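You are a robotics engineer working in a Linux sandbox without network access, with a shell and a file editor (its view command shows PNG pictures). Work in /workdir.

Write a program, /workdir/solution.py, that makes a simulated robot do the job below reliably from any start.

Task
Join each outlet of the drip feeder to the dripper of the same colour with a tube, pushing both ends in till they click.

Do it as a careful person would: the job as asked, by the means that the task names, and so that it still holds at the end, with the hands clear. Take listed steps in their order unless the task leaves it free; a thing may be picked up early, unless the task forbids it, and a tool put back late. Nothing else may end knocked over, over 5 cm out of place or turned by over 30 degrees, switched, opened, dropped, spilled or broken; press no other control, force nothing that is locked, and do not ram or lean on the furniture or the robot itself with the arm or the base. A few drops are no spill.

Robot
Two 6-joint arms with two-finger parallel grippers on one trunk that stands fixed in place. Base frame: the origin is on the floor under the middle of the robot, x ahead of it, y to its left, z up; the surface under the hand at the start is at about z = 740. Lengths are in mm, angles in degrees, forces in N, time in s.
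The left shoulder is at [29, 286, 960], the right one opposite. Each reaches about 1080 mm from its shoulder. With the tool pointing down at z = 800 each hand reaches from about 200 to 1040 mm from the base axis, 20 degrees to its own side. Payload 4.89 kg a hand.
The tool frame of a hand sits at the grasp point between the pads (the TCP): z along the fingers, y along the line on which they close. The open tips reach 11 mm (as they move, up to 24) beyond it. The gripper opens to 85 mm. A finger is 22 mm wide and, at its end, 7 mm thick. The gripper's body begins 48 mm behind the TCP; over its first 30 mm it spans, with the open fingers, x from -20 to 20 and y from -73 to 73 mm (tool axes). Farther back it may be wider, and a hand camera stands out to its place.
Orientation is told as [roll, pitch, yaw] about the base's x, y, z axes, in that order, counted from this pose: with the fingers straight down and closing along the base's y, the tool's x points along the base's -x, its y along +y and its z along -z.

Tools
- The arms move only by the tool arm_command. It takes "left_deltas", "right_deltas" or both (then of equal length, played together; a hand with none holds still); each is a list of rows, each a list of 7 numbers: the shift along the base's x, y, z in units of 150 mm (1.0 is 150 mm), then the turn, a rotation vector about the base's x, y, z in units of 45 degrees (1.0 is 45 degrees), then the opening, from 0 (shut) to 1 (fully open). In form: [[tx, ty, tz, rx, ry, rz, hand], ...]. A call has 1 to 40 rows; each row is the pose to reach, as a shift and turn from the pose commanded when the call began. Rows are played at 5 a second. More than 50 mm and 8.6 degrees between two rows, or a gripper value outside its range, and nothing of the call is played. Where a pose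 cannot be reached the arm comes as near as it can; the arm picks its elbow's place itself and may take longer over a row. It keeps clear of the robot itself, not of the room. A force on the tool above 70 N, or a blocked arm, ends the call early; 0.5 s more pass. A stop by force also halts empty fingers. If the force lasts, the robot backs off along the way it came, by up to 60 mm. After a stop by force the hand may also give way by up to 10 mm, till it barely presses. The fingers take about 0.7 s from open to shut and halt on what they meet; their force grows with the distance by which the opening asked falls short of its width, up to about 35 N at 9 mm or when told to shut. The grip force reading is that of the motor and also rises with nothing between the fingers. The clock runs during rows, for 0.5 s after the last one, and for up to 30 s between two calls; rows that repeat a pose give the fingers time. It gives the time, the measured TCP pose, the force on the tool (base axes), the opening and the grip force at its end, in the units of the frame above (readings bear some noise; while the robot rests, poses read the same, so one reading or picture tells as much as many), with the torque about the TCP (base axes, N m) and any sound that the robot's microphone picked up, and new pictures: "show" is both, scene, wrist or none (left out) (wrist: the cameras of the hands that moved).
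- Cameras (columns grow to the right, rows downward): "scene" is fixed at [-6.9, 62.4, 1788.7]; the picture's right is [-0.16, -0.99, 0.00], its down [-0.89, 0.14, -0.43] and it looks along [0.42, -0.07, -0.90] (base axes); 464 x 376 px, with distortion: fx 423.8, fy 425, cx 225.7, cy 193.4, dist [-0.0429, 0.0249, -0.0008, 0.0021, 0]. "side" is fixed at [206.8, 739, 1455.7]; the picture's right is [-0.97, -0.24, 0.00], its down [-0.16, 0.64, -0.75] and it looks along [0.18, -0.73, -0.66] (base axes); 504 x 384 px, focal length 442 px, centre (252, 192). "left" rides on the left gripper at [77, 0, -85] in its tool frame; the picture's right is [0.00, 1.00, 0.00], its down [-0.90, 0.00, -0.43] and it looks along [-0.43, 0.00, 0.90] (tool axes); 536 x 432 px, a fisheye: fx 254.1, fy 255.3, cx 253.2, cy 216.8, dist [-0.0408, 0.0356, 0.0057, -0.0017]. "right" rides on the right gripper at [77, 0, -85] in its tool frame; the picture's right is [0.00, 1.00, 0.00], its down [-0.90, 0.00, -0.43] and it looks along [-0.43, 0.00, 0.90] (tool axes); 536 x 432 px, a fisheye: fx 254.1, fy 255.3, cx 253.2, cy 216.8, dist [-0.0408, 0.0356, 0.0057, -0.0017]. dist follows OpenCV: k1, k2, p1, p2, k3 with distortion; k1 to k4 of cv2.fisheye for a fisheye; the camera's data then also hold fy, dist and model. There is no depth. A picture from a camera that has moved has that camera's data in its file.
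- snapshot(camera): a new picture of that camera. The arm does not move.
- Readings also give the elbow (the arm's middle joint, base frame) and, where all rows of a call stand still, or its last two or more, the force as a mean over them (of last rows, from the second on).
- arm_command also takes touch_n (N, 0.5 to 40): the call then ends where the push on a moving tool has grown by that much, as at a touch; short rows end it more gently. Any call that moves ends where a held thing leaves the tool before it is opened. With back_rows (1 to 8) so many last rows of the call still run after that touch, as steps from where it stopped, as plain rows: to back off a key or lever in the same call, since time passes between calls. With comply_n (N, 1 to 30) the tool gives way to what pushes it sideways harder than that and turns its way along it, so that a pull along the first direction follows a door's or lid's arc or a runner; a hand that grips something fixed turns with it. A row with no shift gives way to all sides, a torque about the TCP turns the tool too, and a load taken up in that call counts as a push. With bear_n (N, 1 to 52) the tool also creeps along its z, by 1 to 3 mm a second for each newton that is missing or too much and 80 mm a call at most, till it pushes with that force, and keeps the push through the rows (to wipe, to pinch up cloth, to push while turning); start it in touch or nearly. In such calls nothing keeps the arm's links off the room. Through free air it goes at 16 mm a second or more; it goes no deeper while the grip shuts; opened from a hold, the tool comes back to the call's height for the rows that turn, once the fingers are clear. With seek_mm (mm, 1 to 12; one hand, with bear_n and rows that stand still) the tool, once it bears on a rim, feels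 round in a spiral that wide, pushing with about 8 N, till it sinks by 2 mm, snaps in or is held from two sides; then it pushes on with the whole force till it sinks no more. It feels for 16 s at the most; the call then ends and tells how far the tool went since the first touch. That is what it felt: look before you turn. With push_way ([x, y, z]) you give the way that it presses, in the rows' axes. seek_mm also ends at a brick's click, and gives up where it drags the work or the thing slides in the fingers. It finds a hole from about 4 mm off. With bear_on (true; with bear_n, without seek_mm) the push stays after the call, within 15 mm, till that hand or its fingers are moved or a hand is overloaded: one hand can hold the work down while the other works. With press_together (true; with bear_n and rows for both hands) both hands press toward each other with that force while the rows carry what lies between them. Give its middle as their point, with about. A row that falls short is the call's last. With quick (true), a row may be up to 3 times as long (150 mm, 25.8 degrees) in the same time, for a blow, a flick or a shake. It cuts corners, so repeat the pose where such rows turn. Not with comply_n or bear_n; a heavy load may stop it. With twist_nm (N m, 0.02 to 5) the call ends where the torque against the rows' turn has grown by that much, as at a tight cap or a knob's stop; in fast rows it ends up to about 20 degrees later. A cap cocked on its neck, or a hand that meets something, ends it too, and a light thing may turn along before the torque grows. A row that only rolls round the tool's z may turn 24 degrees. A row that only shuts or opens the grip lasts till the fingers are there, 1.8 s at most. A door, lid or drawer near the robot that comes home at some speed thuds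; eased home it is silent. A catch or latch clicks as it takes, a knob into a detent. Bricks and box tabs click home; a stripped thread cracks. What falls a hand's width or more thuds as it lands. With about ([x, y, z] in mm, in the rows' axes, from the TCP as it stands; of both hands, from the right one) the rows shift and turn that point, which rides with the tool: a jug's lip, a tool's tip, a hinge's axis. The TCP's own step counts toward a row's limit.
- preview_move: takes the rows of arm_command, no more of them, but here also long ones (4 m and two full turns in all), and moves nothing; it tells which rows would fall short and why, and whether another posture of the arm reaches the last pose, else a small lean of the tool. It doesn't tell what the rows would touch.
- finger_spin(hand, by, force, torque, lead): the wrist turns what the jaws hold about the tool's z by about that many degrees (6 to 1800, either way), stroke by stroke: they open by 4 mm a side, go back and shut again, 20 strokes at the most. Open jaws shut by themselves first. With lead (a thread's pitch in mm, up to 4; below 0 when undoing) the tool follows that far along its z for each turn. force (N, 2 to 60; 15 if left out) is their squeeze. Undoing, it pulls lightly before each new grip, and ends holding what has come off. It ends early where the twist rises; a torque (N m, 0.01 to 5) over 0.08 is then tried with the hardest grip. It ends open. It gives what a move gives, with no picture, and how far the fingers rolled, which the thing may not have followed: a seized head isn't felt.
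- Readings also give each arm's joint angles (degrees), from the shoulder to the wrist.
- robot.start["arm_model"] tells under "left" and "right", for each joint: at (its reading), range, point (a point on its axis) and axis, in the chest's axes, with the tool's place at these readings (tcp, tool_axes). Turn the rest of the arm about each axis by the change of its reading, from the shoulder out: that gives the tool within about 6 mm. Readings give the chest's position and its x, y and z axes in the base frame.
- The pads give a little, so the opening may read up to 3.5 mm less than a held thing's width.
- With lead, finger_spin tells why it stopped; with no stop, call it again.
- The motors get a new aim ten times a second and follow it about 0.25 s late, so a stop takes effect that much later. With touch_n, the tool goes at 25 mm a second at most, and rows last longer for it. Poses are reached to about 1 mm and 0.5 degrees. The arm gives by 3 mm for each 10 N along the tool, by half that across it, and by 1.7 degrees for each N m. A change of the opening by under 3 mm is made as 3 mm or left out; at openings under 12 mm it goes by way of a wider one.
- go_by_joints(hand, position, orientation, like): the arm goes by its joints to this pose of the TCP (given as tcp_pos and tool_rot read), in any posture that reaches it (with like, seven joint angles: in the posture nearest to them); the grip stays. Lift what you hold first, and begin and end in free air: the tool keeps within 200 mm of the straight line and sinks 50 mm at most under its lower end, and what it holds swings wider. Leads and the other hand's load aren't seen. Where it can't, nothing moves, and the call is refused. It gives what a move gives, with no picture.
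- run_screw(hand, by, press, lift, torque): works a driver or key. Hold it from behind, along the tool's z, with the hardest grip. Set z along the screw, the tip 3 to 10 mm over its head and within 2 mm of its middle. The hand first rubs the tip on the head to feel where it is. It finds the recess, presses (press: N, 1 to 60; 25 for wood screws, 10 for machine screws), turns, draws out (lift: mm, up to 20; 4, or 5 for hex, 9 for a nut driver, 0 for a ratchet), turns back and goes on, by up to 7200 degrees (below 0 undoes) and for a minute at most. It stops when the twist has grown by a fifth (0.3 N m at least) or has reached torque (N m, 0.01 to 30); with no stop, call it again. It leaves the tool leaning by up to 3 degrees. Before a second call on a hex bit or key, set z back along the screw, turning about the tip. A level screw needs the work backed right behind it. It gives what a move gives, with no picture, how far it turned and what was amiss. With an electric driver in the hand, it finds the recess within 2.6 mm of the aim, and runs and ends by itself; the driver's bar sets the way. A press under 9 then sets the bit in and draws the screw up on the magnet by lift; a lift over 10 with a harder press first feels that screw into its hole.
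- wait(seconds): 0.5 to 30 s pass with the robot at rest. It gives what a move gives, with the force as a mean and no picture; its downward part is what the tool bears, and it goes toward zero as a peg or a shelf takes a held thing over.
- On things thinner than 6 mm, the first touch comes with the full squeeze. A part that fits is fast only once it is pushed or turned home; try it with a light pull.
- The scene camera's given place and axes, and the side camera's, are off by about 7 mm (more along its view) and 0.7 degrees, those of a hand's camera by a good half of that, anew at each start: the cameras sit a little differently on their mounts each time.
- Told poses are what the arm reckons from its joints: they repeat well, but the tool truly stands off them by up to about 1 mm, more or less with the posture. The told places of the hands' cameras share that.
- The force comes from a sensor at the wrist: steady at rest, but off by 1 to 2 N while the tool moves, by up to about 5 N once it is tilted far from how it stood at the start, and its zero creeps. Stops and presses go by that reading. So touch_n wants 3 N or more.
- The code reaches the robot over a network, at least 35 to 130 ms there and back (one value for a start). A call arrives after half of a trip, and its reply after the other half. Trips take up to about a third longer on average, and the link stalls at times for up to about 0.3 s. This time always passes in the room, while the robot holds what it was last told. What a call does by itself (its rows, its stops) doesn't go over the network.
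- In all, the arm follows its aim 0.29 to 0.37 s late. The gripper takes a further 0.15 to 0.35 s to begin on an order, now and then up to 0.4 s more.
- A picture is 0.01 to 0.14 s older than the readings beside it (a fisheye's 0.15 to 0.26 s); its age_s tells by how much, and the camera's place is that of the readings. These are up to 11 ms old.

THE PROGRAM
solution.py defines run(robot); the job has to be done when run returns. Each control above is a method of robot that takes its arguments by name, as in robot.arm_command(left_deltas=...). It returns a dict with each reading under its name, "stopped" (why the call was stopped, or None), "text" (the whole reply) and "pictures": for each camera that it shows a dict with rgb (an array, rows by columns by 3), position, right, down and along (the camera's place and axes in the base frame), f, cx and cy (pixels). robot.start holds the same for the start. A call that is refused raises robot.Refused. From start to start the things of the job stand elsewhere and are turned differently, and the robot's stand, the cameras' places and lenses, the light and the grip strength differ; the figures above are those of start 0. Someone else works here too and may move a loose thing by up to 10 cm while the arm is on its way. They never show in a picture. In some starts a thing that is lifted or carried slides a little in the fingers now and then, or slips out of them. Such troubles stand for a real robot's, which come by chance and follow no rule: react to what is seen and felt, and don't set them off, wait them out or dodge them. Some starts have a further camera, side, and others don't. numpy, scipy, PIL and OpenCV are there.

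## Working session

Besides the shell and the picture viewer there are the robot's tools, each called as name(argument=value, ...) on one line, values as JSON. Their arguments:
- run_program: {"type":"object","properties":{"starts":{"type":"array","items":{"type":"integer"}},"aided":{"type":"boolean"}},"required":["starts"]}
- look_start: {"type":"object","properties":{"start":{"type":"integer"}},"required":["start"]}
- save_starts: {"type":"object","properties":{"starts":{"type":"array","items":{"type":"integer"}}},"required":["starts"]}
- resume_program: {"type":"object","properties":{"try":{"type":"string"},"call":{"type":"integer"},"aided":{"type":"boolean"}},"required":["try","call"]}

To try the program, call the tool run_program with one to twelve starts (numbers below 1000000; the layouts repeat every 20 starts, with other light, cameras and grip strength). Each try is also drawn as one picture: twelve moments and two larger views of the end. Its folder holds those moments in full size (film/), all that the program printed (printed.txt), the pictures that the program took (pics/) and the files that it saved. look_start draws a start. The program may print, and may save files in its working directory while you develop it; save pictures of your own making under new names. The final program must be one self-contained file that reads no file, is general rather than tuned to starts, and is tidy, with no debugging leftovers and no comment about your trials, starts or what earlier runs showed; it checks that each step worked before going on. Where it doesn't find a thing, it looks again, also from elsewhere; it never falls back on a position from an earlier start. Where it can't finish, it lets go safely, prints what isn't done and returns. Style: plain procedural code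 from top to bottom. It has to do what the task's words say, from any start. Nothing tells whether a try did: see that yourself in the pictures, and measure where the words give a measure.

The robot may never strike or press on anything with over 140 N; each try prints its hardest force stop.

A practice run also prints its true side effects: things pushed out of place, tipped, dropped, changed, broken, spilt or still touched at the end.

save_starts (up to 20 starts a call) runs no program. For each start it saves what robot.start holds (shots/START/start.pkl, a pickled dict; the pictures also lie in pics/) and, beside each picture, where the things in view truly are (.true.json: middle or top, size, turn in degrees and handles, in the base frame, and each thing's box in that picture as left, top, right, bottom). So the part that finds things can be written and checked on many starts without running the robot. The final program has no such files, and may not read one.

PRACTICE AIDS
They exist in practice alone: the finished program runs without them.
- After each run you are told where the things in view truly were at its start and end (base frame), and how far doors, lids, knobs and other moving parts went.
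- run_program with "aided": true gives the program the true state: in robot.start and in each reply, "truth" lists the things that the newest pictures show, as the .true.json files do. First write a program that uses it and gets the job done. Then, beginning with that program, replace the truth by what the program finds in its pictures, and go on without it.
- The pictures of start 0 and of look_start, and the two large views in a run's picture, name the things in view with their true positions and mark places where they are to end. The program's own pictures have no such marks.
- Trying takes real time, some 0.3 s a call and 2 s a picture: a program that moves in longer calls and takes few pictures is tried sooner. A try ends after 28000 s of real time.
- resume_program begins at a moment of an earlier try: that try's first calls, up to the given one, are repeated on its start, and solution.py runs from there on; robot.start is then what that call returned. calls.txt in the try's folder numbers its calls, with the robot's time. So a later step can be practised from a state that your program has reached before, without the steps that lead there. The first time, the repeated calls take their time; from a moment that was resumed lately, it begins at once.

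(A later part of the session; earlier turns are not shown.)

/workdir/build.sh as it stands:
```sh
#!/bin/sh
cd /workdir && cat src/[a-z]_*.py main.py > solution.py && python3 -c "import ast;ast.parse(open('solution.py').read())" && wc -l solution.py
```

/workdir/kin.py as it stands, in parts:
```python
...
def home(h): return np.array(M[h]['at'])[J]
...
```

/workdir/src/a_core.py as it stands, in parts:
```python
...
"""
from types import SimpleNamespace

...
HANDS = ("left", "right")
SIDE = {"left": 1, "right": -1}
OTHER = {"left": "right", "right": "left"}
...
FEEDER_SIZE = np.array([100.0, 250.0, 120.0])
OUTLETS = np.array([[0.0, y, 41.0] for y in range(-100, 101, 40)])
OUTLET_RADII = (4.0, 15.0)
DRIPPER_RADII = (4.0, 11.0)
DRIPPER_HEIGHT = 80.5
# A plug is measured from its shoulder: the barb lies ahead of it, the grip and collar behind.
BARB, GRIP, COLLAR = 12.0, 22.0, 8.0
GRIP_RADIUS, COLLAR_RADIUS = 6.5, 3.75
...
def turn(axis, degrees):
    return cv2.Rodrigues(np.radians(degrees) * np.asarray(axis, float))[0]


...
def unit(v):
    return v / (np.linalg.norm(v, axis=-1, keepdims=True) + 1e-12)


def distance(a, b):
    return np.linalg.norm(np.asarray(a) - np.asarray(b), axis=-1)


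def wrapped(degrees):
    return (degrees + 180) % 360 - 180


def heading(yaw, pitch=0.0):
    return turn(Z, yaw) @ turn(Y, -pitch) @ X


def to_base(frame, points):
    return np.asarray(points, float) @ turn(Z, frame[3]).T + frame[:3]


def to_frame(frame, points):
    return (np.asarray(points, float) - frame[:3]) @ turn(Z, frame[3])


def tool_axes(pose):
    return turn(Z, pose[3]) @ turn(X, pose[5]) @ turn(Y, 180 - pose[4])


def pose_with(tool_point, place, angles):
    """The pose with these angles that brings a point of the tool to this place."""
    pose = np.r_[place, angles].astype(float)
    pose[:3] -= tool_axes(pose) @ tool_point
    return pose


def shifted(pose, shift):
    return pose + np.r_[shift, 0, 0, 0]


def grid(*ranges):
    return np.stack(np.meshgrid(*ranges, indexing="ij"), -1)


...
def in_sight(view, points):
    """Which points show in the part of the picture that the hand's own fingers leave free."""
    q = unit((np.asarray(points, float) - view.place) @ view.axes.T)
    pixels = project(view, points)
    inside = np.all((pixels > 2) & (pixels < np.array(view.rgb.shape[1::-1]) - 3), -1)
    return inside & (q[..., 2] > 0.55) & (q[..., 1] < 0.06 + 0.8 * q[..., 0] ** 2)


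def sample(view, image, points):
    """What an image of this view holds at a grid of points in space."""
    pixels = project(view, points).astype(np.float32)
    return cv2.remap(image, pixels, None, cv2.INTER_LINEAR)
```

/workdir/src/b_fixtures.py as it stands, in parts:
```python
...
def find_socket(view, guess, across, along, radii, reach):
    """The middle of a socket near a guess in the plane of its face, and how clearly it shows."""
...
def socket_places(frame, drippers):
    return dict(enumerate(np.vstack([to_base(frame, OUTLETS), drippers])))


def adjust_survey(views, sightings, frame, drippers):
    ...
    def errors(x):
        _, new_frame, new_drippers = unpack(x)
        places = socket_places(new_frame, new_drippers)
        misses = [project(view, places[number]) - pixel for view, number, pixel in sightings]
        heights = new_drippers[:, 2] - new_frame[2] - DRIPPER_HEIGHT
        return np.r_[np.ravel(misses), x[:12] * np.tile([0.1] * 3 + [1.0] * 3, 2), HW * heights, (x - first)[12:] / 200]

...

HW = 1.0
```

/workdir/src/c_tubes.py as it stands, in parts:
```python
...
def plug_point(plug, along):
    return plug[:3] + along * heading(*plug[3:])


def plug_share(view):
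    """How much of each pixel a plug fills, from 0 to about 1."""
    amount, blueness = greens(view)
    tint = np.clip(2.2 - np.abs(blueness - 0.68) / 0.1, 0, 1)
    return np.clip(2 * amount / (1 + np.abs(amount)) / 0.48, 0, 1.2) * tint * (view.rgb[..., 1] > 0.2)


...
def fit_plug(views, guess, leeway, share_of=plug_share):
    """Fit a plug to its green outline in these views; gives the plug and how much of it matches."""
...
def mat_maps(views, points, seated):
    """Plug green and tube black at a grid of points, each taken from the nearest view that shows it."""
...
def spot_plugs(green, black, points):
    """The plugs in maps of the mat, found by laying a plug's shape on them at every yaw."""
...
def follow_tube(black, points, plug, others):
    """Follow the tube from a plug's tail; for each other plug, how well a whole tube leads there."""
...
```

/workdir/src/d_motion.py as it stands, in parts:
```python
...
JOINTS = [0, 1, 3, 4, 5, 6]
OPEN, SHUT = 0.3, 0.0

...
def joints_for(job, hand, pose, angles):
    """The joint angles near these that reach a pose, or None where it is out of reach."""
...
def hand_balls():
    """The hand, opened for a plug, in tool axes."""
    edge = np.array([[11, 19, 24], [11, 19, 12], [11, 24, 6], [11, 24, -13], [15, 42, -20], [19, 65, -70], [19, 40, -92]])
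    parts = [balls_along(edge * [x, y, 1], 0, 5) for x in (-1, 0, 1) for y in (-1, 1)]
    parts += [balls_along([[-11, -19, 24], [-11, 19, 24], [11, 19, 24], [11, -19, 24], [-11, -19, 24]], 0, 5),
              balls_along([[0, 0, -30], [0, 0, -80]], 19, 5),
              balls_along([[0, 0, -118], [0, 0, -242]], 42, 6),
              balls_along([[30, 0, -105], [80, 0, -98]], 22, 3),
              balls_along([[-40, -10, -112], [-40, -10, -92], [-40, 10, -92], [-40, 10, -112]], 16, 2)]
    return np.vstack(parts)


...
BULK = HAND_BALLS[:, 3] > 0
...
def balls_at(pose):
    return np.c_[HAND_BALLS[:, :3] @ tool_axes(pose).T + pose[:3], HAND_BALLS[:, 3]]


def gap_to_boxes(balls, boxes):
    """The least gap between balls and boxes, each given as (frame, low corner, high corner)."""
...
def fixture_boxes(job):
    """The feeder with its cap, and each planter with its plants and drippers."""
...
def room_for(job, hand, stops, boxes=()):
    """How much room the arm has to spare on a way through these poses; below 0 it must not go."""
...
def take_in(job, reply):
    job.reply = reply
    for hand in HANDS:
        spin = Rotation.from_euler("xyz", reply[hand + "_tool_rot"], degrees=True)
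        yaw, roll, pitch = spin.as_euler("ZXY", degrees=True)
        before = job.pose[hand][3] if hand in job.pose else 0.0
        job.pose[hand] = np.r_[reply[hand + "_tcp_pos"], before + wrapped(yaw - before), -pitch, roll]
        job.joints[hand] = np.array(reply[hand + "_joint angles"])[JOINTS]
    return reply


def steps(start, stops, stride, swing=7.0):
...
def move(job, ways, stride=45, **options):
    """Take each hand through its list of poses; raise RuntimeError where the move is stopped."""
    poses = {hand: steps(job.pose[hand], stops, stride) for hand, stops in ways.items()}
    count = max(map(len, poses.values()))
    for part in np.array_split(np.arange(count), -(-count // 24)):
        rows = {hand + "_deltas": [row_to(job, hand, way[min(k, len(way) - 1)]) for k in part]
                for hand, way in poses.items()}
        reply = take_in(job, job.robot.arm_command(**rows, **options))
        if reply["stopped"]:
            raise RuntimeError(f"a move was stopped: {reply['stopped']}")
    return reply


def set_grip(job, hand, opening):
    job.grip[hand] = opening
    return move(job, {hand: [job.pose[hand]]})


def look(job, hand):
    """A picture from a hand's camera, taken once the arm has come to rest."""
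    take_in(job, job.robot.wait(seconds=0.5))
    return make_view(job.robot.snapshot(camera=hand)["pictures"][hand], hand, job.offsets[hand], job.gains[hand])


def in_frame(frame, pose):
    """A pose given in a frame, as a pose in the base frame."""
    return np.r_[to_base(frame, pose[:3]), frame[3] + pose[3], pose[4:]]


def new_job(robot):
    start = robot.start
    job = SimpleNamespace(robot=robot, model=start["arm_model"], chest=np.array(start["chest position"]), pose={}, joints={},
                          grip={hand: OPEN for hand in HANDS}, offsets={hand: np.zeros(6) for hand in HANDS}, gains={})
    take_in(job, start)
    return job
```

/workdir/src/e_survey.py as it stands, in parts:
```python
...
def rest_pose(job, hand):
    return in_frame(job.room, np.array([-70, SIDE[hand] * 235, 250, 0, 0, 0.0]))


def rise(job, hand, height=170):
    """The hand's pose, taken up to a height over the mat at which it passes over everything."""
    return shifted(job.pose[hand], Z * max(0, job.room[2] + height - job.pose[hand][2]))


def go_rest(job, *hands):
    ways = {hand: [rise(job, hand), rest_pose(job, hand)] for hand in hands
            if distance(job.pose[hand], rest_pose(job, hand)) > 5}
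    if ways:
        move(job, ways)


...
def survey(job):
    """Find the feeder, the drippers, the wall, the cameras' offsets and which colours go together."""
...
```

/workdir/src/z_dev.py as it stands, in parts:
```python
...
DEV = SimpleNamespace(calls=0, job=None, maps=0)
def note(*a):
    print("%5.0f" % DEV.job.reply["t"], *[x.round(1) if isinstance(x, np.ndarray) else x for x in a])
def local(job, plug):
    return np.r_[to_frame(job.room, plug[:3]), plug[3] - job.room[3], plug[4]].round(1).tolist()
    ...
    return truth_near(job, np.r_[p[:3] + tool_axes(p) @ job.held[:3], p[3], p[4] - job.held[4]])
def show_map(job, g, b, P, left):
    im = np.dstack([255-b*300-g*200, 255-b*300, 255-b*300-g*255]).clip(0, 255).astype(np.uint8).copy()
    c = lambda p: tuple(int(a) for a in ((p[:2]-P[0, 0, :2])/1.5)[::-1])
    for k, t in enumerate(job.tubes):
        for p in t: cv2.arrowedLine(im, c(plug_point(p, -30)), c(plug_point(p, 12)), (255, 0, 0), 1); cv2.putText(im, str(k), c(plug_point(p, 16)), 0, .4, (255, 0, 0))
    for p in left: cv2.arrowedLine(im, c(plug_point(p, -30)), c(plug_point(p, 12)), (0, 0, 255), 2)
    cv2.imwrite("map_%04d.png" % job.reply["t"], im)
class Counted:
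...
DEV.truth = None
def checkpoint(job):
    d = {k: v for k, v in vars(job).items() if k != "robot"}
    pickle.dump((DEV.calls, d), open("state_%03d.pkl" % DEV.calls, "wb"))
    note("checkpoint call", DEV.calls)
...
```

```bash
cd /workdir && python3 - <<'EOF'
import re
def sub(path, a, b, n=1):
    s=open(path).read(); assert a in s,(path,a); open(path,'w').write(s.replace(a,b) if n==0 else s.replace(a,b,n))
sub('src/a_core.py','[0.0, y, 41.0]','[0.0, y, 42.0]')
sub('src/a_core.py','DRIPPER_HEIGHT = 80.5','DRIPPER_HEIGHT = 81.3')
sub('src/a_core.py','12.0, 22.0, 8.0','12.0, 22.0, 6.0')
sub('src/b_fixtures.py','HW * heights','heights')
sub('src/b_fixtures.py','\n\nHW = 1.0\n','\n')
sub('src/d_motion.py','OPEN, SHUT = 0.3, 0.0','OPEN, SHUT = 0.25, 0.0')
sub('src/d_motion.py','[[11, 19, 24], [11, 19, 12], [11, 24, 6], [11, 24, -13],','[[11, 17.5, 24], [11, 17.5, 12], [11, 23, 6], [11, 23, -13],')
sub('src/d_motion.py','[[-11, -19, 24], [-11, 19, 24], [11, 19, 24], [11, -19, 24], [-11, -19, 24]]','[[-11, -17, 24], [-11, 17, 24], [11, 17, 24], [11, -17, 24], [-11, -17, 24]]')
sub('src/d_motion.py','''    job.reply = reply
''','''    job.reply = reply
    job.clicked |= any(sound in str(reply.get("heard")) for sound in ("snap", "click"))
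''')
sub('src/d_motion.py','''        if reply["stopped"]:
            raise RuntimeError(f"a move was stopped: {reply['stopped']}")
    return reply
''','''        job.aim.update({hand: job.pose[hand][:3] for hand in ways})
        if reply["stopped"]:
            raise RuntimeError(f"a move was stopped: {reply['stopped']}")


def press_to(job, hand, place, stride=4.0, touch_n=None):
    """Shift the place that a hand aims at, whether or not it is free to follow; tells if it was stopped."""
    shift = place - job.aim[hand]
    shifts = np.linspace(0, shift / 150, int(np.linalg.norm(shift) / stride) + 2)[1:]
    rows = {hand + "_deltas": [[*row, 0, 0, 0, job.grip[hand]] for row in shifts.tolist()]}
    reply = take_in(job, job.robot.arm_command(**rows, **({"touch_n": touch_n} if touch_n else {})))
    job.aim[hand] = job.pose[hand][:3] if reply["stopped"] else place
    if reply["stopped"] and not touch_n:
        raise RuntimeError(f"a push was stopped: {reply['stopped']}")
    return bool(reply["stopped"])


def force_on(job, hand):
    return np.array(job.reply[hand + "_force"])
''')
sub('src/d_motion.py','    return move(job, {hand: [job.pose[hand]]})','    move(job, {hand: [job.pose[hand]]})')
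s=open('src/d_motion.py').read()
s=s[:s.index('def new_job')]+'''def new_job(robot):
    """All that the program knows. Sockets 0 to 5 are the outlets, 6 to 11 the drippers."""
    start = robot.start
    job = SimpleNamespace(robot=robot, model=start["arm_model"], chest=np.array(start["chest position"]),
                          pose={}, aim={}, joints={}, grip=dict.fromkeys(HANDS, OPEN), clicked=False,
                          offsets={hand: np.zeros(6) for hand in HANDS}, gains={}, room=None,
                          filled=set(), tubes=[], loose=[], carrier=None)
    take_in(job, start)
    return job


'''
open('src/d_motion.py','w').write(s)
sub('src/e_survey.py','height=170','height=200')
EOF
cat > src/f_job.py <<'EOF'
# ---------------------------------------------------------------- which plugs belong together

def seated_plugs(job):
    places = socket_places(job.feeder, job.drippers)
    ways = {socket: (job.feeder[3], 0) if socket < 6 else (0, -90) for socket in job.filled}
    return [np.r_[places[socket] - 2 * heading(*way), way] for socket, way in ways.items()]


def same_plug(a, b):
    return distance(a[:3], b[:3]) < 8 and abs(wrapped(a[3] - b[3])) < 25


def sort_plugs(job, views):
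    """The unused tubes as pairs of plugs, the plugs left over, and how sure the worst pair is."""
    points = job.room[:3] + grid(np.arange(-300, 140, 1.5), np.arange(-540, 540, 1.5), [GRIP_RADIUS])[:, :, 0]
    green, black = mat_maps(views, points, seated_plugs(job))
    plugs = [plug for plug in spot_plugs(green, black, points)
             if gap_to_boxes(np.r_[plug_point(plug, -GRIP / 2), 0][None], fixture_boxes(job)) > 0]
    fits = np.reshape([follow_tube(black, points, plug, plugs) for plug in plugs], (len(plugs),) * 2)
    for a, b in job.tubes:
        fits += 0.8 * np.outer([same_plug(a, plug) for plug in plugs], [same_plug(b, plug) for plug in plugs])
    fits = (fits + fits.T) / 2 - 9 * np.eye(len(plugs))
    tubes, singles, sure = [], set(range(len(plugs))), 1.0
    while len(singles) > 1:
        pair = list(np.unravel_index(fits.argmax(), fits.shape))
        tubes.append([plugs[k] for k in pair])
        sure = min(sure, fits.max())
        fits[pair] = fits[:, pair] = -9
        singles -= set(pair)
    show_map(job, green, black, points, tubes, [plugs[k] for k in singles])
    return tubes, [plugs[k] for k in singles], sure


def look_over(job):
    """Find the loose plugs, from elsewhere if some are hidden; gives those whose other end is plugged in."""
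    go_rest(job, *HANDS)
    results = []
    for x, y, tilt in ((0, 0, 0), (-40, -70, 12), (70, -60, -18), (0, 70, 5)):
        if results:
            move(job, {hand: [rest_pose(job, hand) + [x, SIDE[hand] * y, 0, 0, tilt, 0]] for hand in HANDS})
        views = [look(job, hand) for hand in HANDS]
        tubes, singles, sure = sort_plugs(job, views)
        missing = abs(12 - len(job.filled) - 2 * len(tubes) - len(singles))
        results.append((sure - missing, tubes, singles, views))
        note("over", len(tubes), "tubes sure %.2f missing" % sure, missing, [local(job, plug) for plug in singles])
        if results[-1][0] > 0.75:
            break
    scene(job)
    _, job.tubes, singles, job.views = max(results, key=lambda result: result[0])
    job.loose = sum(job.tubes, singles)
    go_rest(job, *HANDS)
    return singles


# ---------------------------------------------------------------- picking up a plug

FINGER_HEEL = np.array([11.0, 0, 24])


def shoulder_in_hand(lean):
    """Where a plug's shoulder sits in the tool when it is taken off the mat with this lean."""
    return FINGER_HEEL + heading(180, lean) * (GRIP * np.cos(np.radians(lean)) + 2) + heading(180, lean - 90) * 5.7


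def plug_box(plug, back, radius):
    if abs(plug[4]) > 60:
        return np.r_[plug[:3], 0], [-radius, -radius, 0], [radius, radius, back]
    return plug[:4], [-back, -radius, -radius], [0, radius, radius]


def plug_boxes(job):
    """Boxes round the other plugs; a loose one may be brushed."""
    return [plug_box(plug, 45, GRIP_RADIUS) for plug in seated_plugs(job)] + [plug_box(plug, GRIP, 2.5) for plug in job.loose]


def grasp_pose(job, plug, lean, roll, yaw):
    pose = pose_with(shoulder_in_hand(lean), plug[:3], [yaw + wrapped(plug[3] - yaw), lean + plug[4], roll])
    return shifted(pose, Z * max(0, job.room[2] + 0.8 - balls_at(pose)[~BULK, 2].min()))


def way_down(job, hand, pose, sweep):
    """Down in front of a plug and in toward the feeder, which sweeps hanging tubes aside."""
    outside = shifted(pose, -sweep * heading(job.room[3]))
    return [rise(job, hand), shifted(outside, 190 * Z), shifted(outside, 85 * Z),
            shifted(outside, 22 * Z), shifted(pose, 22 * Z), pose]


def plan_grasp(job, hands, plug, leans):
    """The first hand, sweep, lean, roll and yaw with which there is room to take a plug."""
    boxes = plug_boxes(job)
    for roll, lean in product((0, 5, -5, 10, -10, 16, -16), leans):
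        if gap_to_boxes(balls_at(grasp_pose(job, plug, lean, roll, 0)), fixture_boxes(job) + boxes) < 2.5:
            continue
        sweep = np.clip(to_frame(job.room, plug[:3])[0] + 200, 0, 60)
        for hand, yaw in product(hands, sorted(wrapped(plug[3]) + np.array([-360, 0, 360]), key=abs)[:2]):
            if room_for(job, hand, way_down(job, hand, grasp_pose(job, plug, lean, roll, yaw), sweep), boxes) > 2:
                return hand, sweep, lean, roll, yaw
    return None


def find_again(job, plug, view):
    """Place a plug in space from a near view and the view in which it was spotted."""
    middle = plug_point(plug, -GRIP / 2)
    first = min(job.views, key=lambda one: distance(one.place, middle) + 1000 * ~in_sight(one, middle))
    shifts = np.arange(0, 120, 3)[:, None] * unit(first.place - middle)
    body = [plug_point(plug, -back) for back in range(3, 20, 4)]
    shares = sample(view, plug_share(view), shifts[:, None] + body).mean(1)
    plug = plug + np.r_[shifts[(shares > 0.6 * shares.max()).argmax()], 0, 0]
    for _ in range(2):
        plug, match = fit_plug([first, view], plug, [6, 6, 6, 15, 15])
    note("  fit", local(job, plug), "match %.2f" % match)
    if match < 0.45:
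        raise RuntimeError("a plug was no longer where it had been seen")
    if abs(plug[4]) < 12 and plug_point(plug, -GRIP / 2)[2] < job.room[2] + GRIP_RADIUS + 5:
        plug[2], plug[4] = job.room[2] + GRIP_RADIUS, 0
    return plug


def holds_plug(job, hand):
    return 10.5 < job.reply[hand + "_width"] < 15


def pick(job, plug, hand, sweep, *stance):
    """Take a plug by its grip and lift it; job.held is the plug in tool axes."""
    note("pick", local(job, plug), hand, "sweep %.0f" % sweep, *stance)
    job.grip[hand] = OPEN
    move(job, {hand: way_down(job, hand, grasp_pose(job, plug, *stance), sweep)[:3]})
    plug = find_again(job, plug, look(job, hand))
    move(job, {hand: way_down(job, hand, grasp_pose(job, plug, *stance), sweep)[3:5]}, 20)
    view = look(job, hand)
    for _ in range(2):
        plug, match = fit_plug([view], plug, [6, 6, 0.01, 15, 0.01])
    note("  near", local(job, plug), "match %.2f" % match)
    if match < 0.55:
        raise RuntimeError("a plug was not between the fingers")
    pose = grasp_pose(job, plug, *stance)
    move(job, {hand: [shifted(pose, 16 * Z), pose]}, 9)
    note("  down", job.pose[hand] - pose, force_on(job, hand))
    set_grip(job, hand, SHUT)
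    shoulder = (plug[:3] - job.pose[hand][:3]) @ tool_axes(job.pose[hand])
    job.held = np.r_[shoulder * [1, 0, 1], 180, job.pose[hand][4] - plug[4]]
    note("  grip", job.reply[hand + "_width"], "held", job.held, "y %.1f" % shoulder[1])
    if not holds_plug(job, hand):
        raise RuntimeError("the fingers missed a plug")
    job.carrier, job.trail = hand, [shifted(pose, 3 * Z)]
    carry(job, [shifted(pose, 25 * Z)])
    see_held(job, look(job, hand))


def carry(job, stops):
    job.trail += steps(job.pose[job.carrier], stops, 30)
    move(job, {job.carrier: stops}, 30)
    if not holds_plug(job, job.carrier):
        raise RuntimeError("a plug slipped out")


def see_held(job, view):
    """Follow the held plug where it has slid in the fingers; gives how far it shows to their left."""
    pose = job.pose[job.carrier]
    in_tool = turn(Z, 180) @ turn(Y, -job.held[4])
    axes, shoulder = tool_axes(pose) @ in_tool, pose[:3] + tool_axes(pose) @ job.held[:3]
    own = SimpleNamespace(lens=view.lens, rgb=view.rgb, place=(view.place - shoulder) @ axes, axes=view.axes @ axes)
    upright = pose[4] < job.held[4] - 45
    plug, match = fit_plug([own], np.zeros(5), [0.02, 3, 3, 0.05, 3], held_share if upright else plug_share)
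    note("  in hand", plug, "tip %.1f match %.2f" % (plug_point(plug, BARB)[2], match))
    if match < 0.55 or abs(plug[4]) > 14:
        raise RuntimeError("a plug sat badly in the fingers")
    if abs(plug_point(plug, BARB)[2]) > (5.5 if upright else 3):
        job.held = job.held + np.r_[plug[2] * in_tool[:, 2], 0, plug[4]]
    return -plug[1]


def holding(job, place, yaw, pitch, along=BARB):
    """The pose that brings the held plug's tip, or another point along it, to a place."""
    return pose_with(plug_point(job.held, along), place, [yaw, job.held[4] + pitch, 0])


def let_go(job, hand):
    job.carrier = None
    set_grip(job, hand, OPEN)
    move(job, {hand: [shifted(job.pose[hand], -70 * tool_axes(job.pose[hand])[:, 2])]}, 30)


# ---------------------------------------------------------------- pushing a plug home

PROBES = 2.5 * np.array([(0, 0), (1, 0), (-1, 0), (0, 1), (0, -1), (2, 0), (-2, 0),
                         (1, 1), (1, -1), (-1, 1), (-1, -1), (3, 0), (-3, 0)])


def push_home(job, socket, yaw, pitch):
    """Push the held plug into a socket till it clicks, feeling round for the hole if need be."""
    hand, way, aside = job.carrier, heading(yaw, pitch), heading(yaw + 90)
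    start = holding(job, socket - 6 * way, yaw, pitch)
    carry(job, [start])
    free, job.clicked = force_on(job, hand), False
    for over, across in PROBES:
        clear = start[:3] + over * np.cross(way, aside) + across * aside
        press_to(job, hand, clear)
        for step in (12, 7, 3, 3, 3, 3):
            felt = force_on(job, hand) - free
            press_to(job, hand, job.aim[hand] + step * way + 0.25 * (felt - felt @ way * way), 3)
            depth, load = (job.pose[hand][:3] - clear) @ way - 6, (free - force_on(job, hand)) @ way
            note("  push", over, across, "depth %.1f load %.1f" % (depth, load), (force_on(job, hand) - free) @ np.c_[np.cross(way, aside), aside], job.clicked)
            if job.clicked or load > 34 or (load > 9 and depth < 2.5):
                break
        if depth > 7 or job.clicked:
            press_to(job, hand, job.pose[hand][:3] - 0.5 * way)
            if job.clicked or press_to(job, hand, clear, 2, touch_n=15):
                return
        press_to(job, hand, clear)
    raise RuntimeError("a plug did not go into its socket")


def aim_at_socket(job, place, yaw, along, radii):
    """Where a socket shows beside the held plug."""
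    view, aside = look(job, job.carrier), heading(yaw + 90)
    drift = see_held(job, view)
    seen, clarity = find_socket(view, place, aside, along, radii, 9)
    note("  socket", (seen - place) @ turn(Z, yaw), "clarity %.2f drift %.1f" % (clarity, drift))
    if clarity < 0.04 or distance(seen, place) > 7:
        raise LookupError("a socket was not where it had been seen")
    return seen - drift * aside


def hold_feeder(job, hand, y):
    """Press down on the feeder's top, as nearly in line with an outlet as there is room for."""
    s = SIDE[hand]
    for aside, x, tilt, roll in ((20, 75, -15, 15), (40, 75, -15, 20), (60, 70, -10, 25),
                                 (90, 65, 0, 30), (120, 55, 5, 35), (160, 50, 10, 40)):
        place = np.array([x, np.clip(y + s * aside, -42, 105), FEEDER_SIZE[2] + 5])
        pose = in_frame(job.feeder, pose_with(24 * Z, place, [0, tilt, -s * roll]))
        way = [shifted(pose, 80 * Z), shifted(pose, 10 * Z)]
        if room_for(job, hand, way) > 3 and joints_for(job, hand, shifted(pose, -12 * Z), job.joints[hand]) is not None:
            break
    else:
        raise RuntimeError("there was no room to hold the feeder")
    job.grip[hand] = SHUT
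    move(job, {hand: way})
    free, axis = force_on(job, hand), tool_axes(pose)[:, 2]
    press_to(job, hand, pose[:3] - 12 * Z, touch_n=6)
    for _ in range(4):
        missing = 45 - (force_on(job, hand) - free)[2]
        if missing < 7:
            note("  hold", force_on(job, hand) - free, place, tilt, roll)
            return
        press_to(job, hand, job.aim[hand] - 0.18 * missing * (axis * axis[2] + Z), 6)
    raise RuntimeError("the feeder's top was not felt")


def plug_into_outlet(job, number):
    """Bring the held plug down in front of an outlet, over any tubes there, and push it home."""
    hand, yaw = job.carrier, job.feeder[3]
    outlet = to_base(job.feeder, OUTLETS[number])
    ahead = holding(job, outlet - 15 * heading(yaw), yaw, 0)
    for height, back in product((55, 90, 130), (15, 60)):
        via = shifted(ahead, height * Z - back * heading(yaw))
        way = [np.r_[job.pose[hand][:2], via[2], job.pose[hand][3:]], via, shifted(ahead, (height - 15) * Z), ahead]
        if room_for(job, hand, way, plug_boxes(job)) > 2:
            break
    else:
        raise RuntimeError("there was no room to carry a plug to its outlet")
    note("outlet", number, height, back)
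    carry(job, way)
    outlet = aim_at_socket(job, outlet, yaw, Z, OUTLET_RADII)
    hold_feeder(job, OTHER[hand], OUTLETS[number][1])
    push_home(job, outlet, yaw, 0)
    job.filled.add(number)
    let_go(job, hand)
    press_to(job, OTHER[hand], job.aim[OTHER[hand]] + 60 * Z, 20)


TUBE_REACH = 375


def plug_into_dripper(job, number):
    """Carry the held plug over the other tubes as far as its own allows, and push it home from above."""
    hand, pose, dripper = job.carrier, job.pose[job.carrier], job.drippers[number]
    anchor = to_base(job.feeder, OUTLETS[job.outlet_for[number]] - 30 * X)
    rope = np.sqrt(max(TUBE_REACH ** 2 - distance(anchor[:2], dripper[:2]) ** 2, 0))
    height = np.clip(anchor[2] + rope - BARB - GRIP - COLLAR - dripper[2], 35, 110)
    front = dripper + height * Z - 110 * heading(job.room[3])
    front = anchor + (front - anchor) * min(1, (TUBE_REACH - 30) / distance(front, anchor))
    lifted = np.r_[(pose[:3] + tool_axes(pose) @ job.held[:3])[:2], front[2] - 20]
    lifted = anchor + (lifted - anchor) * min(1, TUBE_REACH / distance(lifted, anchor))
    boxes, plans = plug_boxes(job), []
    for yaw in range(-20, 116, 15):
        end = holding(job, dripper - 10 * Z, yaw, -90)
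        if gap_to_boxes(balls_at(end), fixture_boxes(job) + boxes) > 5:
            way = [holding(job, lifted, pose[3], -25, 0), holding(job, front, yaw, -70),
                   holding(job, dripper + height * Z, yaw, -90), holding(job, dripper + 35 * Z, yaw, -90)]
            room = room_for(job, hand, way + [end], boxes)
            plans.append((min(room, 9) - abs(yaw - pose[3]) / 100, room, way, yaw))
    _, room, way, yaw = max(plans, key=lambda plan: plan[0], default=(0, 0, [], 0))
    note("dripper", number, "yaw", yaw, "room %.0f height %.0f" % (room, height))
    if room < 2:
        raise RuntimeError("there was no room to carry a plug to its dripper")
    carry(job, way)
    push_home(job, aim_at_socket(job, dripper, yaw, heading(yaw), DRIPPER_RADII), yaw, -90)
    job.filled.add(6 + number)
    let_go(job, hand)


# ---------------------------------------------------------------- the job

def take_plug(job, plug, hands, leans):
    job.loose = [other for other in job.loose if other is not plug]
    if SIDE[hands[0]] * to_frame(job.room, plug[:3])[1] < -90:
        idle = OTHER[hands[0]]
        move(job, {idle: [shifted(rest_pose(job, idle), [0, SIDE[idle] * 170, 80])]})
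    plan = plan_grasp(job, hands, plug, leans)
    if plan is None:
        raise RuntimeError("there was no room to take a plug")
    pick(job, plug, *plan)


def start_tube(job, number):
    """Plug the nearest unused tube into an outlet, by the end that leaves the other one in the open."""
    look_over(job)
    if not job.tubes:
        raise RuntimeError("no unused tube was seen")
    outlet = to_base(job.feeder, OUTLETS[number])
    tube = min(job.tubes, key=lambda tube: distance((tube[0] + tube[1])[:3] / 2, outlet))
    plug = max(tube, key=lambda plug: abs(to_frame(job.room, plug[:3])[0] + 125))
    plug = dev_choice(job, number, tube, plug)
    take_plug(job, plug, HANDS[::1 if to_frame(job.room, plug[:3])[1] > -50 else -1], (15, 25, 8))
    plug_into_outlet(job, number)


def finish_tube(job, number):
    """Plug the free end of the tube that hangs from an outlet into its dripper."""
    singles = look_over(job)
    if not singles:
        raise RuntimeError("the free end of a tube was not seen")
    take_plug(job, singles[0], [HANDS[number // 3]], (32, 36, 28))
    plug_into_dripper(job, number)


def clear_hands(job):
    """Lay a held plug back where it was taken, open both hands and take them to rest."""
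    if job.carrier:
        idle = OTHER[job.carrier]
        move(job, {idle: [rise(job, idle), rest_pose(job, idle)]})
        if holds_plug(job, job.carrier):
            reached = distance(np.array(job.trail)[:, :3], job.pose[job.carrier][:3]).argmin()
            move(job, {job.carrier: job.trail[reached::-1]}, 35)
        let_go(job, job.carrier)
    for hand in HANDS:
        set_grip(job, hand, OPEN)
    go_rest(job, *HANDS)


def with_retries(job, step, *arguments):
    """Do a step, starting it afresh where it goes wrong."""
    for _ in range(TRIES):
        try:
            step(job, *arguments)
            checkpoint(job)
            return
        except (RuntimeError, LookupError, job.robot.Refused) as trouble:
            print(f"Trying again: {trouble}")
            clear_hands(job)
    raise RuntimeError("a step failed every time")


EOF
sed -i 's/^from types import SimpleNamespace/from itertools import product\nfrom types import SimpleNamespace/' src/a_core.py
python3 - <<'EOF'
s=open('/workdir/src/z_dev.py').read()
s=s.replace("def show_map(job, g, b, P, left):","def scene(job):\n    job.robot.snapshot(camera='scene')\ndef show_map(job, g, b, P, tubes, left):").replace("enumerate(job.tubes)","enumerate(tubes)")
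s=s.replace('''def checkpoint(job):
    d = {k: v for k, v in vars(job).items() if k != "robot"}''','''def checkpoint(job):
    d = {k: v for k, v in vars(job).items() if k not in ("robot", "views")}''')
open('/workdir/src/z_dev.py','w').write(s)
EOF
cat > main.py <<'EOF'
TRIES = 2
def dev_choice(job, number, tube, plug):
    if DEV.order == "X" and number == 2:
        return max(tube, key=lambda plug: plug[0])
    return plug
def run(robot):
    job = DEV.job = new_job(Counted(robot))
    DEV.order = "T" if abs(robot.start["left_tcp_pos"][0] - 533.7) < 0.3 else "X"
    try:
        survey(job)
        checkpoint(job)
        for number in {"T": (2, 0, 4, 3, 1, 5), "X": (2, 5, 4, 3, 1, 0)}[DEV.order]:
            with_retries(job, start_tube, job.outlet_for[number])
            with_retries(job, finish_tube, number)
        look_over(job)
    except Exception:
        print(traceback.format_exc()[-500:])
EOF
./build.sh
```

```text
1166 solution.py
```

```bash
cd /workdir && cat > lint.py <<'EOF'
import ast,builtins,sys,symtable
src=open(sys.argv[1] if len(sys.argv)>1 else 'solution.py').read()
top=symtable.symtable(src,'s','exec')
defined={s.get_name() for s in top.get_symbols() if s.is_assigned() or s.is_imported() or s.is_namespace()}|set(dir(builtins))
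used=set()
def walk(t):
    for s in t.get_symbols():
        if s.is_referenced() and (s.is_global() or t is top):
            used.add(s.get_name())
            if s.get_name() not in defined: print('undefined',s.get_name(),'in',t.get_name())
    for c in t.get_children(): walk(c)
walk(top)
print('unused:',sorted(defined-used-set(dir(builtins))))
tree=ast.parse(src)
for f in ast.walk(tree):
    if isinstance(f,ast.FunctionDef):
        names=[n for n in ast.walk(f) if isinstance(n,ast.Name)]
        st={n.id for n in names if isinstance(n.ctx,ast.Store)}|{a.arg for a in f.args.args}; ld={n.id for n in names if isinstance(n.ctx,ast.Load)}
        if st-ld-{'_'}: print('unused local',f.name,st-ld-{'_'})
EOF
python3 lint.py
```

```text
unused: ['at_height', 'restore', 'run', 'time', 'truth_held']
unused local truth_near {'job'}
unused local dev_choice {'job'}
```

run_program(starts=[0,2])

```text
start 0: the program ran to its end; ended at 645 s after 440 calls; force stops 0; side effects: none; picture: runs/014_start0/film.png
truly, at the start (base frame, mm): drip tube middle [371.0, 228.0, 752.0]; tube end middle [346.0, 352.0, 755.0], turned 42.0 degrees; tube end middle [390.0, 353.0, 755.0], turned 33.0 degrees; drip tube middle [377.0, -57.0, 752.0]; tube end middle [352.0, 67.0, 755.0], turned 42.0 degrees; tube end middle [396.0, 68.0, 755.0], turned 33.0 degrees; drip tube middle [384.0, -342.0, 752.0]; tube end middle [359.0, -218.0, 755.0], turned 42.0 degrees; tube end middle [403.0, -217.0, 755.0], turned 33.0 degrees; drip tube middle [459.0, 230.0, 752.0]; tube end middle [434.0, 354.0, 755.0], turned 42.0 degrees; tube end middle [478.0, 355.0, 755.0], turned 33.0 degrees; drip tube middle [465.0, -55.0, 752.0]; tube end middle [440.0, 69.0, 755.0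], turned 42.0 degrees; tube end middle [484.0, 70.0, 755.0], turned 33.0 degrees; drip tube middle [472.0, -340.0, 752.0]
truly, at the end (base frame, mm): drip tube middle [371.0, 228.0, 752.0]; tube end middle [346.0, 352.0, 756.0], turned 35.0 degrees; tube end middle [390.0, 353.0, 756.0], turned 32.0 degrees; drip tube middle [411.0, 25.0, 772.0]; tube end middle [535.0, 41.0, 791.0], turned 119.0 degrees; tube end middle [475.0, 127.0, 795.0], turned -29.0 degrees; drip tube middle [384.0, -342.0, 752.0]; tube end middle [359.0, -218.0, 756.0], turned 35.0 degrees; tube end middle [403.0, -217.0, 756.0], turned 32.0 degrees; drip tube middle [459.0, 230.0, 752.0]; tube end middle [434.0, 354.0, 756.0], turned 22.0 degrees; tube end middle [478.0, 355.0, 756.0], turned 16.0 degrees; drip tube middle [509.0, 178.0, 820.0]; tube end middle [566.0, 345.0, 839.0], turned -95.0 degrees; tube end middle [535.0, 1.0, 791.0], turned 86.0 degrees; drip tube middle [472.0, -340.0, 752.0]
sh 2.5 2.5 depth 5.8 load -0.5 [-1.  -0.5] False
  548   push 2.5 2.5 depth 12.5 load -0.9 [-0.4 -0.8] False
  549   push 2.5 2.5 depth 15.3 load 1.2 [-0.6 -0.8] False
  551   push 2.5 2.5 depth 15.6 load 8.7 [0.4 1.5] False
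  552   push 2.5 2.5 depth 19.1 load 8.5 [4.7 1.1] False
  553   push 2.5 2.5 depth 20.5 load 11.6 [4.3 0.9] False
  562   push 2.5 -2.5 depth 5.8 load -0.6 [-0.5 -0.7] False
  563   push 2.5 -2.5 depth 13.3 load -0.7 [-0.1 -0.8] False
  564   push 2.5 -2.5 depth 15.9 load -0.6 [-0.1 -0.8] False
  565   push 2.5 -2.5 depth 17.6 load 3.8 [ 1.6 -0.6] False
  566   push 2.5 -2.5 depth 18.8 load 7.2 [3.5 0.4] False
  568   push 2.5 -2.5 depth 20.5 load 9.5 [ 3.5 -0.6] False
  576   push -2.5 2.5 depth 5.7 load -0.6 [-0.8 -0.7] False
  578   push -2.5 2.5 depth 13.1 load -0.8 [-0.3 -1.5] False
  579   push -2.5 2.5 depth 15.0 load 3.3 [-0.3 -1.1] False
  580   push -2.5 2.5 depth 15.2 load 12.2 [-1.4  1. ] False
  581   push -2.5 2.5 depth 15.4 load 22.3 [-1.   3.7] False
  582   push -2.5 2.5 depth 15.5 load 30.9 [-1.5  2.1] False
  591   push -2.5 -2.5 depth 5.9 load -0.8 [-0.  -0.5] False
  592   push -2.5 -2.5 depth 12.6 load 0.0 [-0.3 -1. ] False
  593   push -2.5 -2.5 depth 14.8 load 2.7 [-0.3  0.4] False
  594   push -2.5 -2.5 depth 15.0 load 13.2 [-2.1  1.1] False
  596   push -2.5 -2.5 depth 15.2 load 22.9 [-3.4  2.5] False
  597   push -2.5 -2.5 depth 15.3 load 31.7 [-1.5  2. ] False
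  605   push 7.5 0.0 depth 6.1 load -0.5 [-0.1 -0.7] False
  606   push 7.5 0.0 depth 13.3 load -0.9 [-0.6 -0.2] False
  608   push 7.5 0.0 depth 16.0 load -0.8 [-0.6 -0.4] False
  609   push 7.5 0.0 depth 19.0 load 0.0 [-0.3 -0.3] False
  610   push 7.5 0.0 depth 20.7 load 2.9 [1.2 1.2] False
  611   push 7.5 0.0 depth 20.9 load 11.8 [-1.6  1.6] False
  620   push -7.5 0.0 depth 5.6 load -0.1 [ 0.  -1.1] False
  622   push -7.5 0.0 depth 12.3 load 0.1 [-1.2 -1.1] False
  623   push -7.5 0.0 depth 14.8 load 3.0 [-0.7  0.1] False
  624   push -7.5 0.0 depth 14.9 load 12.7 [-1.6  0.9] False
  625   push -7.5 0.0 depth 15.0 load 22.4 [-1.4 -0.9] False
  626   push -7.5 0.0 depth 15.1 load 32.3 [-1.4  4.3] False
Trying again: a plug did not go into its socket
Traceback (most recent call last):
  File "solution.py", line 1163, in run
    with_retries(job, finish_tube, number)
    ~~~~~~~~~~~~^^^^^^^^^^^^^^^^^^^^^^^^^^
  File "solution.py", line 1092, in with_retries
    raise RuntimeError("a step failed every time")
RuntimeError: a step failed every time

start 2: the program ran to its end; ended at 312 s after 218 calls; force stops 0; side effects: none; picture: runs/014_start2/film.png
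truly, at the start (base frame, mm): drip tube middle [467.0, 89.0, 752.0]; tube end middle [450.0, 214.0, 755.0], turned 38.0 degrees; tube end middle [494.0, 213.0, 755.0], turned 30.0 degrees; drip tube middle [455.0, -196.0, 752.0]; tube end middle [439.0, -70.0, 755.0], turned 38.0 degrees; tube end middle [483.0, -72.0, 755.0], turned 30.0 degrees; drip tube middle [444.0, -481.0, 752.0]; tube end middle [427.0, -355.0, 755.0], turned 38.0 degrees; tube end middle [471.0, -357.0, 755.0], turned 30.0 degrees; drip tube middle [555.0, 85.0, 752.0]; tube end middle [538.0, 211.0, 755.0], turned 38.0 degrees; tube end middle [582.0, 209.0, 755.0], turned 30.0 degrees; drip tube middle [543.0, -199.0, 752.0]; tube end middle [527.0, -74.0, 755.0], turned 38.0 degrees; tube end middle [571.0, -76.0, 755.0], turned 30.0 degrees; drip tube middle [532.0, -484.0, 752.0]
truly, at the end (base frame, mm): drip tube middle [467.0, 89.0, 752.0]; tube end middle [450.0, 214.0, 755.0], turned 22.0 degrees; tube end middle [494.0, 213.0, 755.0], turned 17.0 degrees; drip tube middle [442.0, -192.0, 752.0]; tube end middle [441.0, -66.0, 756.0], turned 46.0 degrees; tube end middle [491.0, -73.0, 756.0], turned -3.0 degrees; drip tube middle [486.0, -276.0, 762.0]; tube end middle [611.0, -269.0, 791.0], turned -71.0 degrees; tube end middle [602.0, -258.0, 755.0], turned 109.0 degrees; drip tube middle [555.0, 85.0, 752.0]; tube end middle [538.0, 211.0, 755.0], turned 22.0 degrees; tube end middle [582.0, 209.0, 755.0], turned 17.0 degrees; drip tube middle [596.0, 28.0, 838.0]; tube end middle [669.0, 194.0, 839.0], turned -99.0 degrees; tube end middle [617.0, -149.0, 791.0], turned 87.0 degrees; drip tube middle [625.0, -378.0, 819.0]
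 1.9] tip 0.6 match 0.81
  180 outlet 2 55 15
  186   in hand [ 0.   0.4 -0.6 -0.  -0.2] tip -0.7 match 0.84
  186   socket [-0.   0.1  0.3] clarity 0.30 drift -0.4
  193   hold [-4.1 11.4 40.8] [ 75.  20. 125.] -15 20
  198   push 0.0 0.0 depth 3.1 load 5.8 [ 3.1 -1.1] False
  199   push 0.0 0.0 depth 7.8 load 15.2 [ 1.8 -0.2] False
  200   push 0.0 0.0 depth 11.6 load 10.4 [1.2 0.1] True
  205 checkpoint call 142
  211 over 4 tubes sure 0.95 missing 0 [[-132.7, 55.4, 6.5, 77.1, 0.0]]
  211 pick [-132.7, 55.4, 6.5, 77.1, 0.0] right sweep 60 32 0 75.0
  221   fit [-133.1, 54.5, 7.1, 76.4, -4.7] match 0.89
  225   near [-132.3, 55.7, 6.5, 78.2, -0.0] match 0.85
  226   down [ 0.4  0.   3.2 -0.2  0.3  0.2] [-2.5  0.  11.3]
  228   grip 12.7 held [ -7.6  -0.   32.9 180.   32.1] y -1.2
  230   in hand [ 0.   0.6  1.2 -0.   4.9] tip 2.2 match 0.77
  230 dripper 5 yaw 70 room 10 height 55
  238   in hand [-0.   1.1  1.5 -0.   2.3] tip 2.0 match 0.87
  238   socket [-0.6 -0.1  0. ] clarity 0.64 drift -1.1
  242   push 0.0 0.0 depth 3.6 load 6.0 [0.6 0.4] False
  243   push 0.0 0.0 depth 8.1 load 14.4 [-1.7  2.7] False
  244   push 0.0 0.0 depth 11.9 load 11.7 [ 0.4 -1.1] True
  248 checkpoint call 170
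  254 over 4 tubes sure 0.93 missing 0 []
  254 pick [-189.9, -185.0, 6.5, 92.1, 0.0] right sweep 10 15 0 90.0
  262   fit [-190.1, -184.7, 6.5, 89.9, 1.3] match 0.81
  266   near [-189.9, -184.7, 6.5, 90.0, 0.0] match 0.92
  268   down [-0.3  0.1  1.6 -0.3 -0.2  0. ] [-1.8  0.3  3.7]
  269   grip 12.7 held [-12.7  -0.   25.1 180.   14.8] y -0.2
  271   in hand [ 0.   0.8 -0.3 -0.   1.2] tip -0.1 match 0.80
  271 outlet 0 55 15
  277   in hand [ 0.   0.2 -0.8 -0.   0.7] tip -0.7 match 0.77
  277   socket [ 0.  -0.1  0.3] clarity 0.63 drift -0.2
  285   hold [-6.5 15.2 40.1] [ 70. -40. 125.] -10 25
  290   push 0.0 0.0 depth 4.4 load 4.2 [ 0.6 -0.7] False
  291   push 0.0 0.0 depth 10.0 load 8.3 [-0.2 -0.2] True
  296 checkpoint call 203
  301 over 3 tubes sure 1.00 missing 0 [[-22.6, -89.7, 6.5, 24.6, 0.0]]
Trying again: there was no room to take a plug
  308 over 3 tubes sure 1.00 missing 0 [[-22.6, -89.7, 6.5, 24.6, 0.0]]
Trying again: there was no room to take a plug
Traceback (most recent call last):
  File "solution.py", line 1163, in run
    with_retries(job, finish_tube, number)
    ~~~~~~~~~~~~^^^^^^^^^^^^^^^^^^^^^^^^^^
  File "solution.py", line 1092, in with_retries
    raise RuntimeError("a step failed every time")
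RuntimeError: a step failed every time
```

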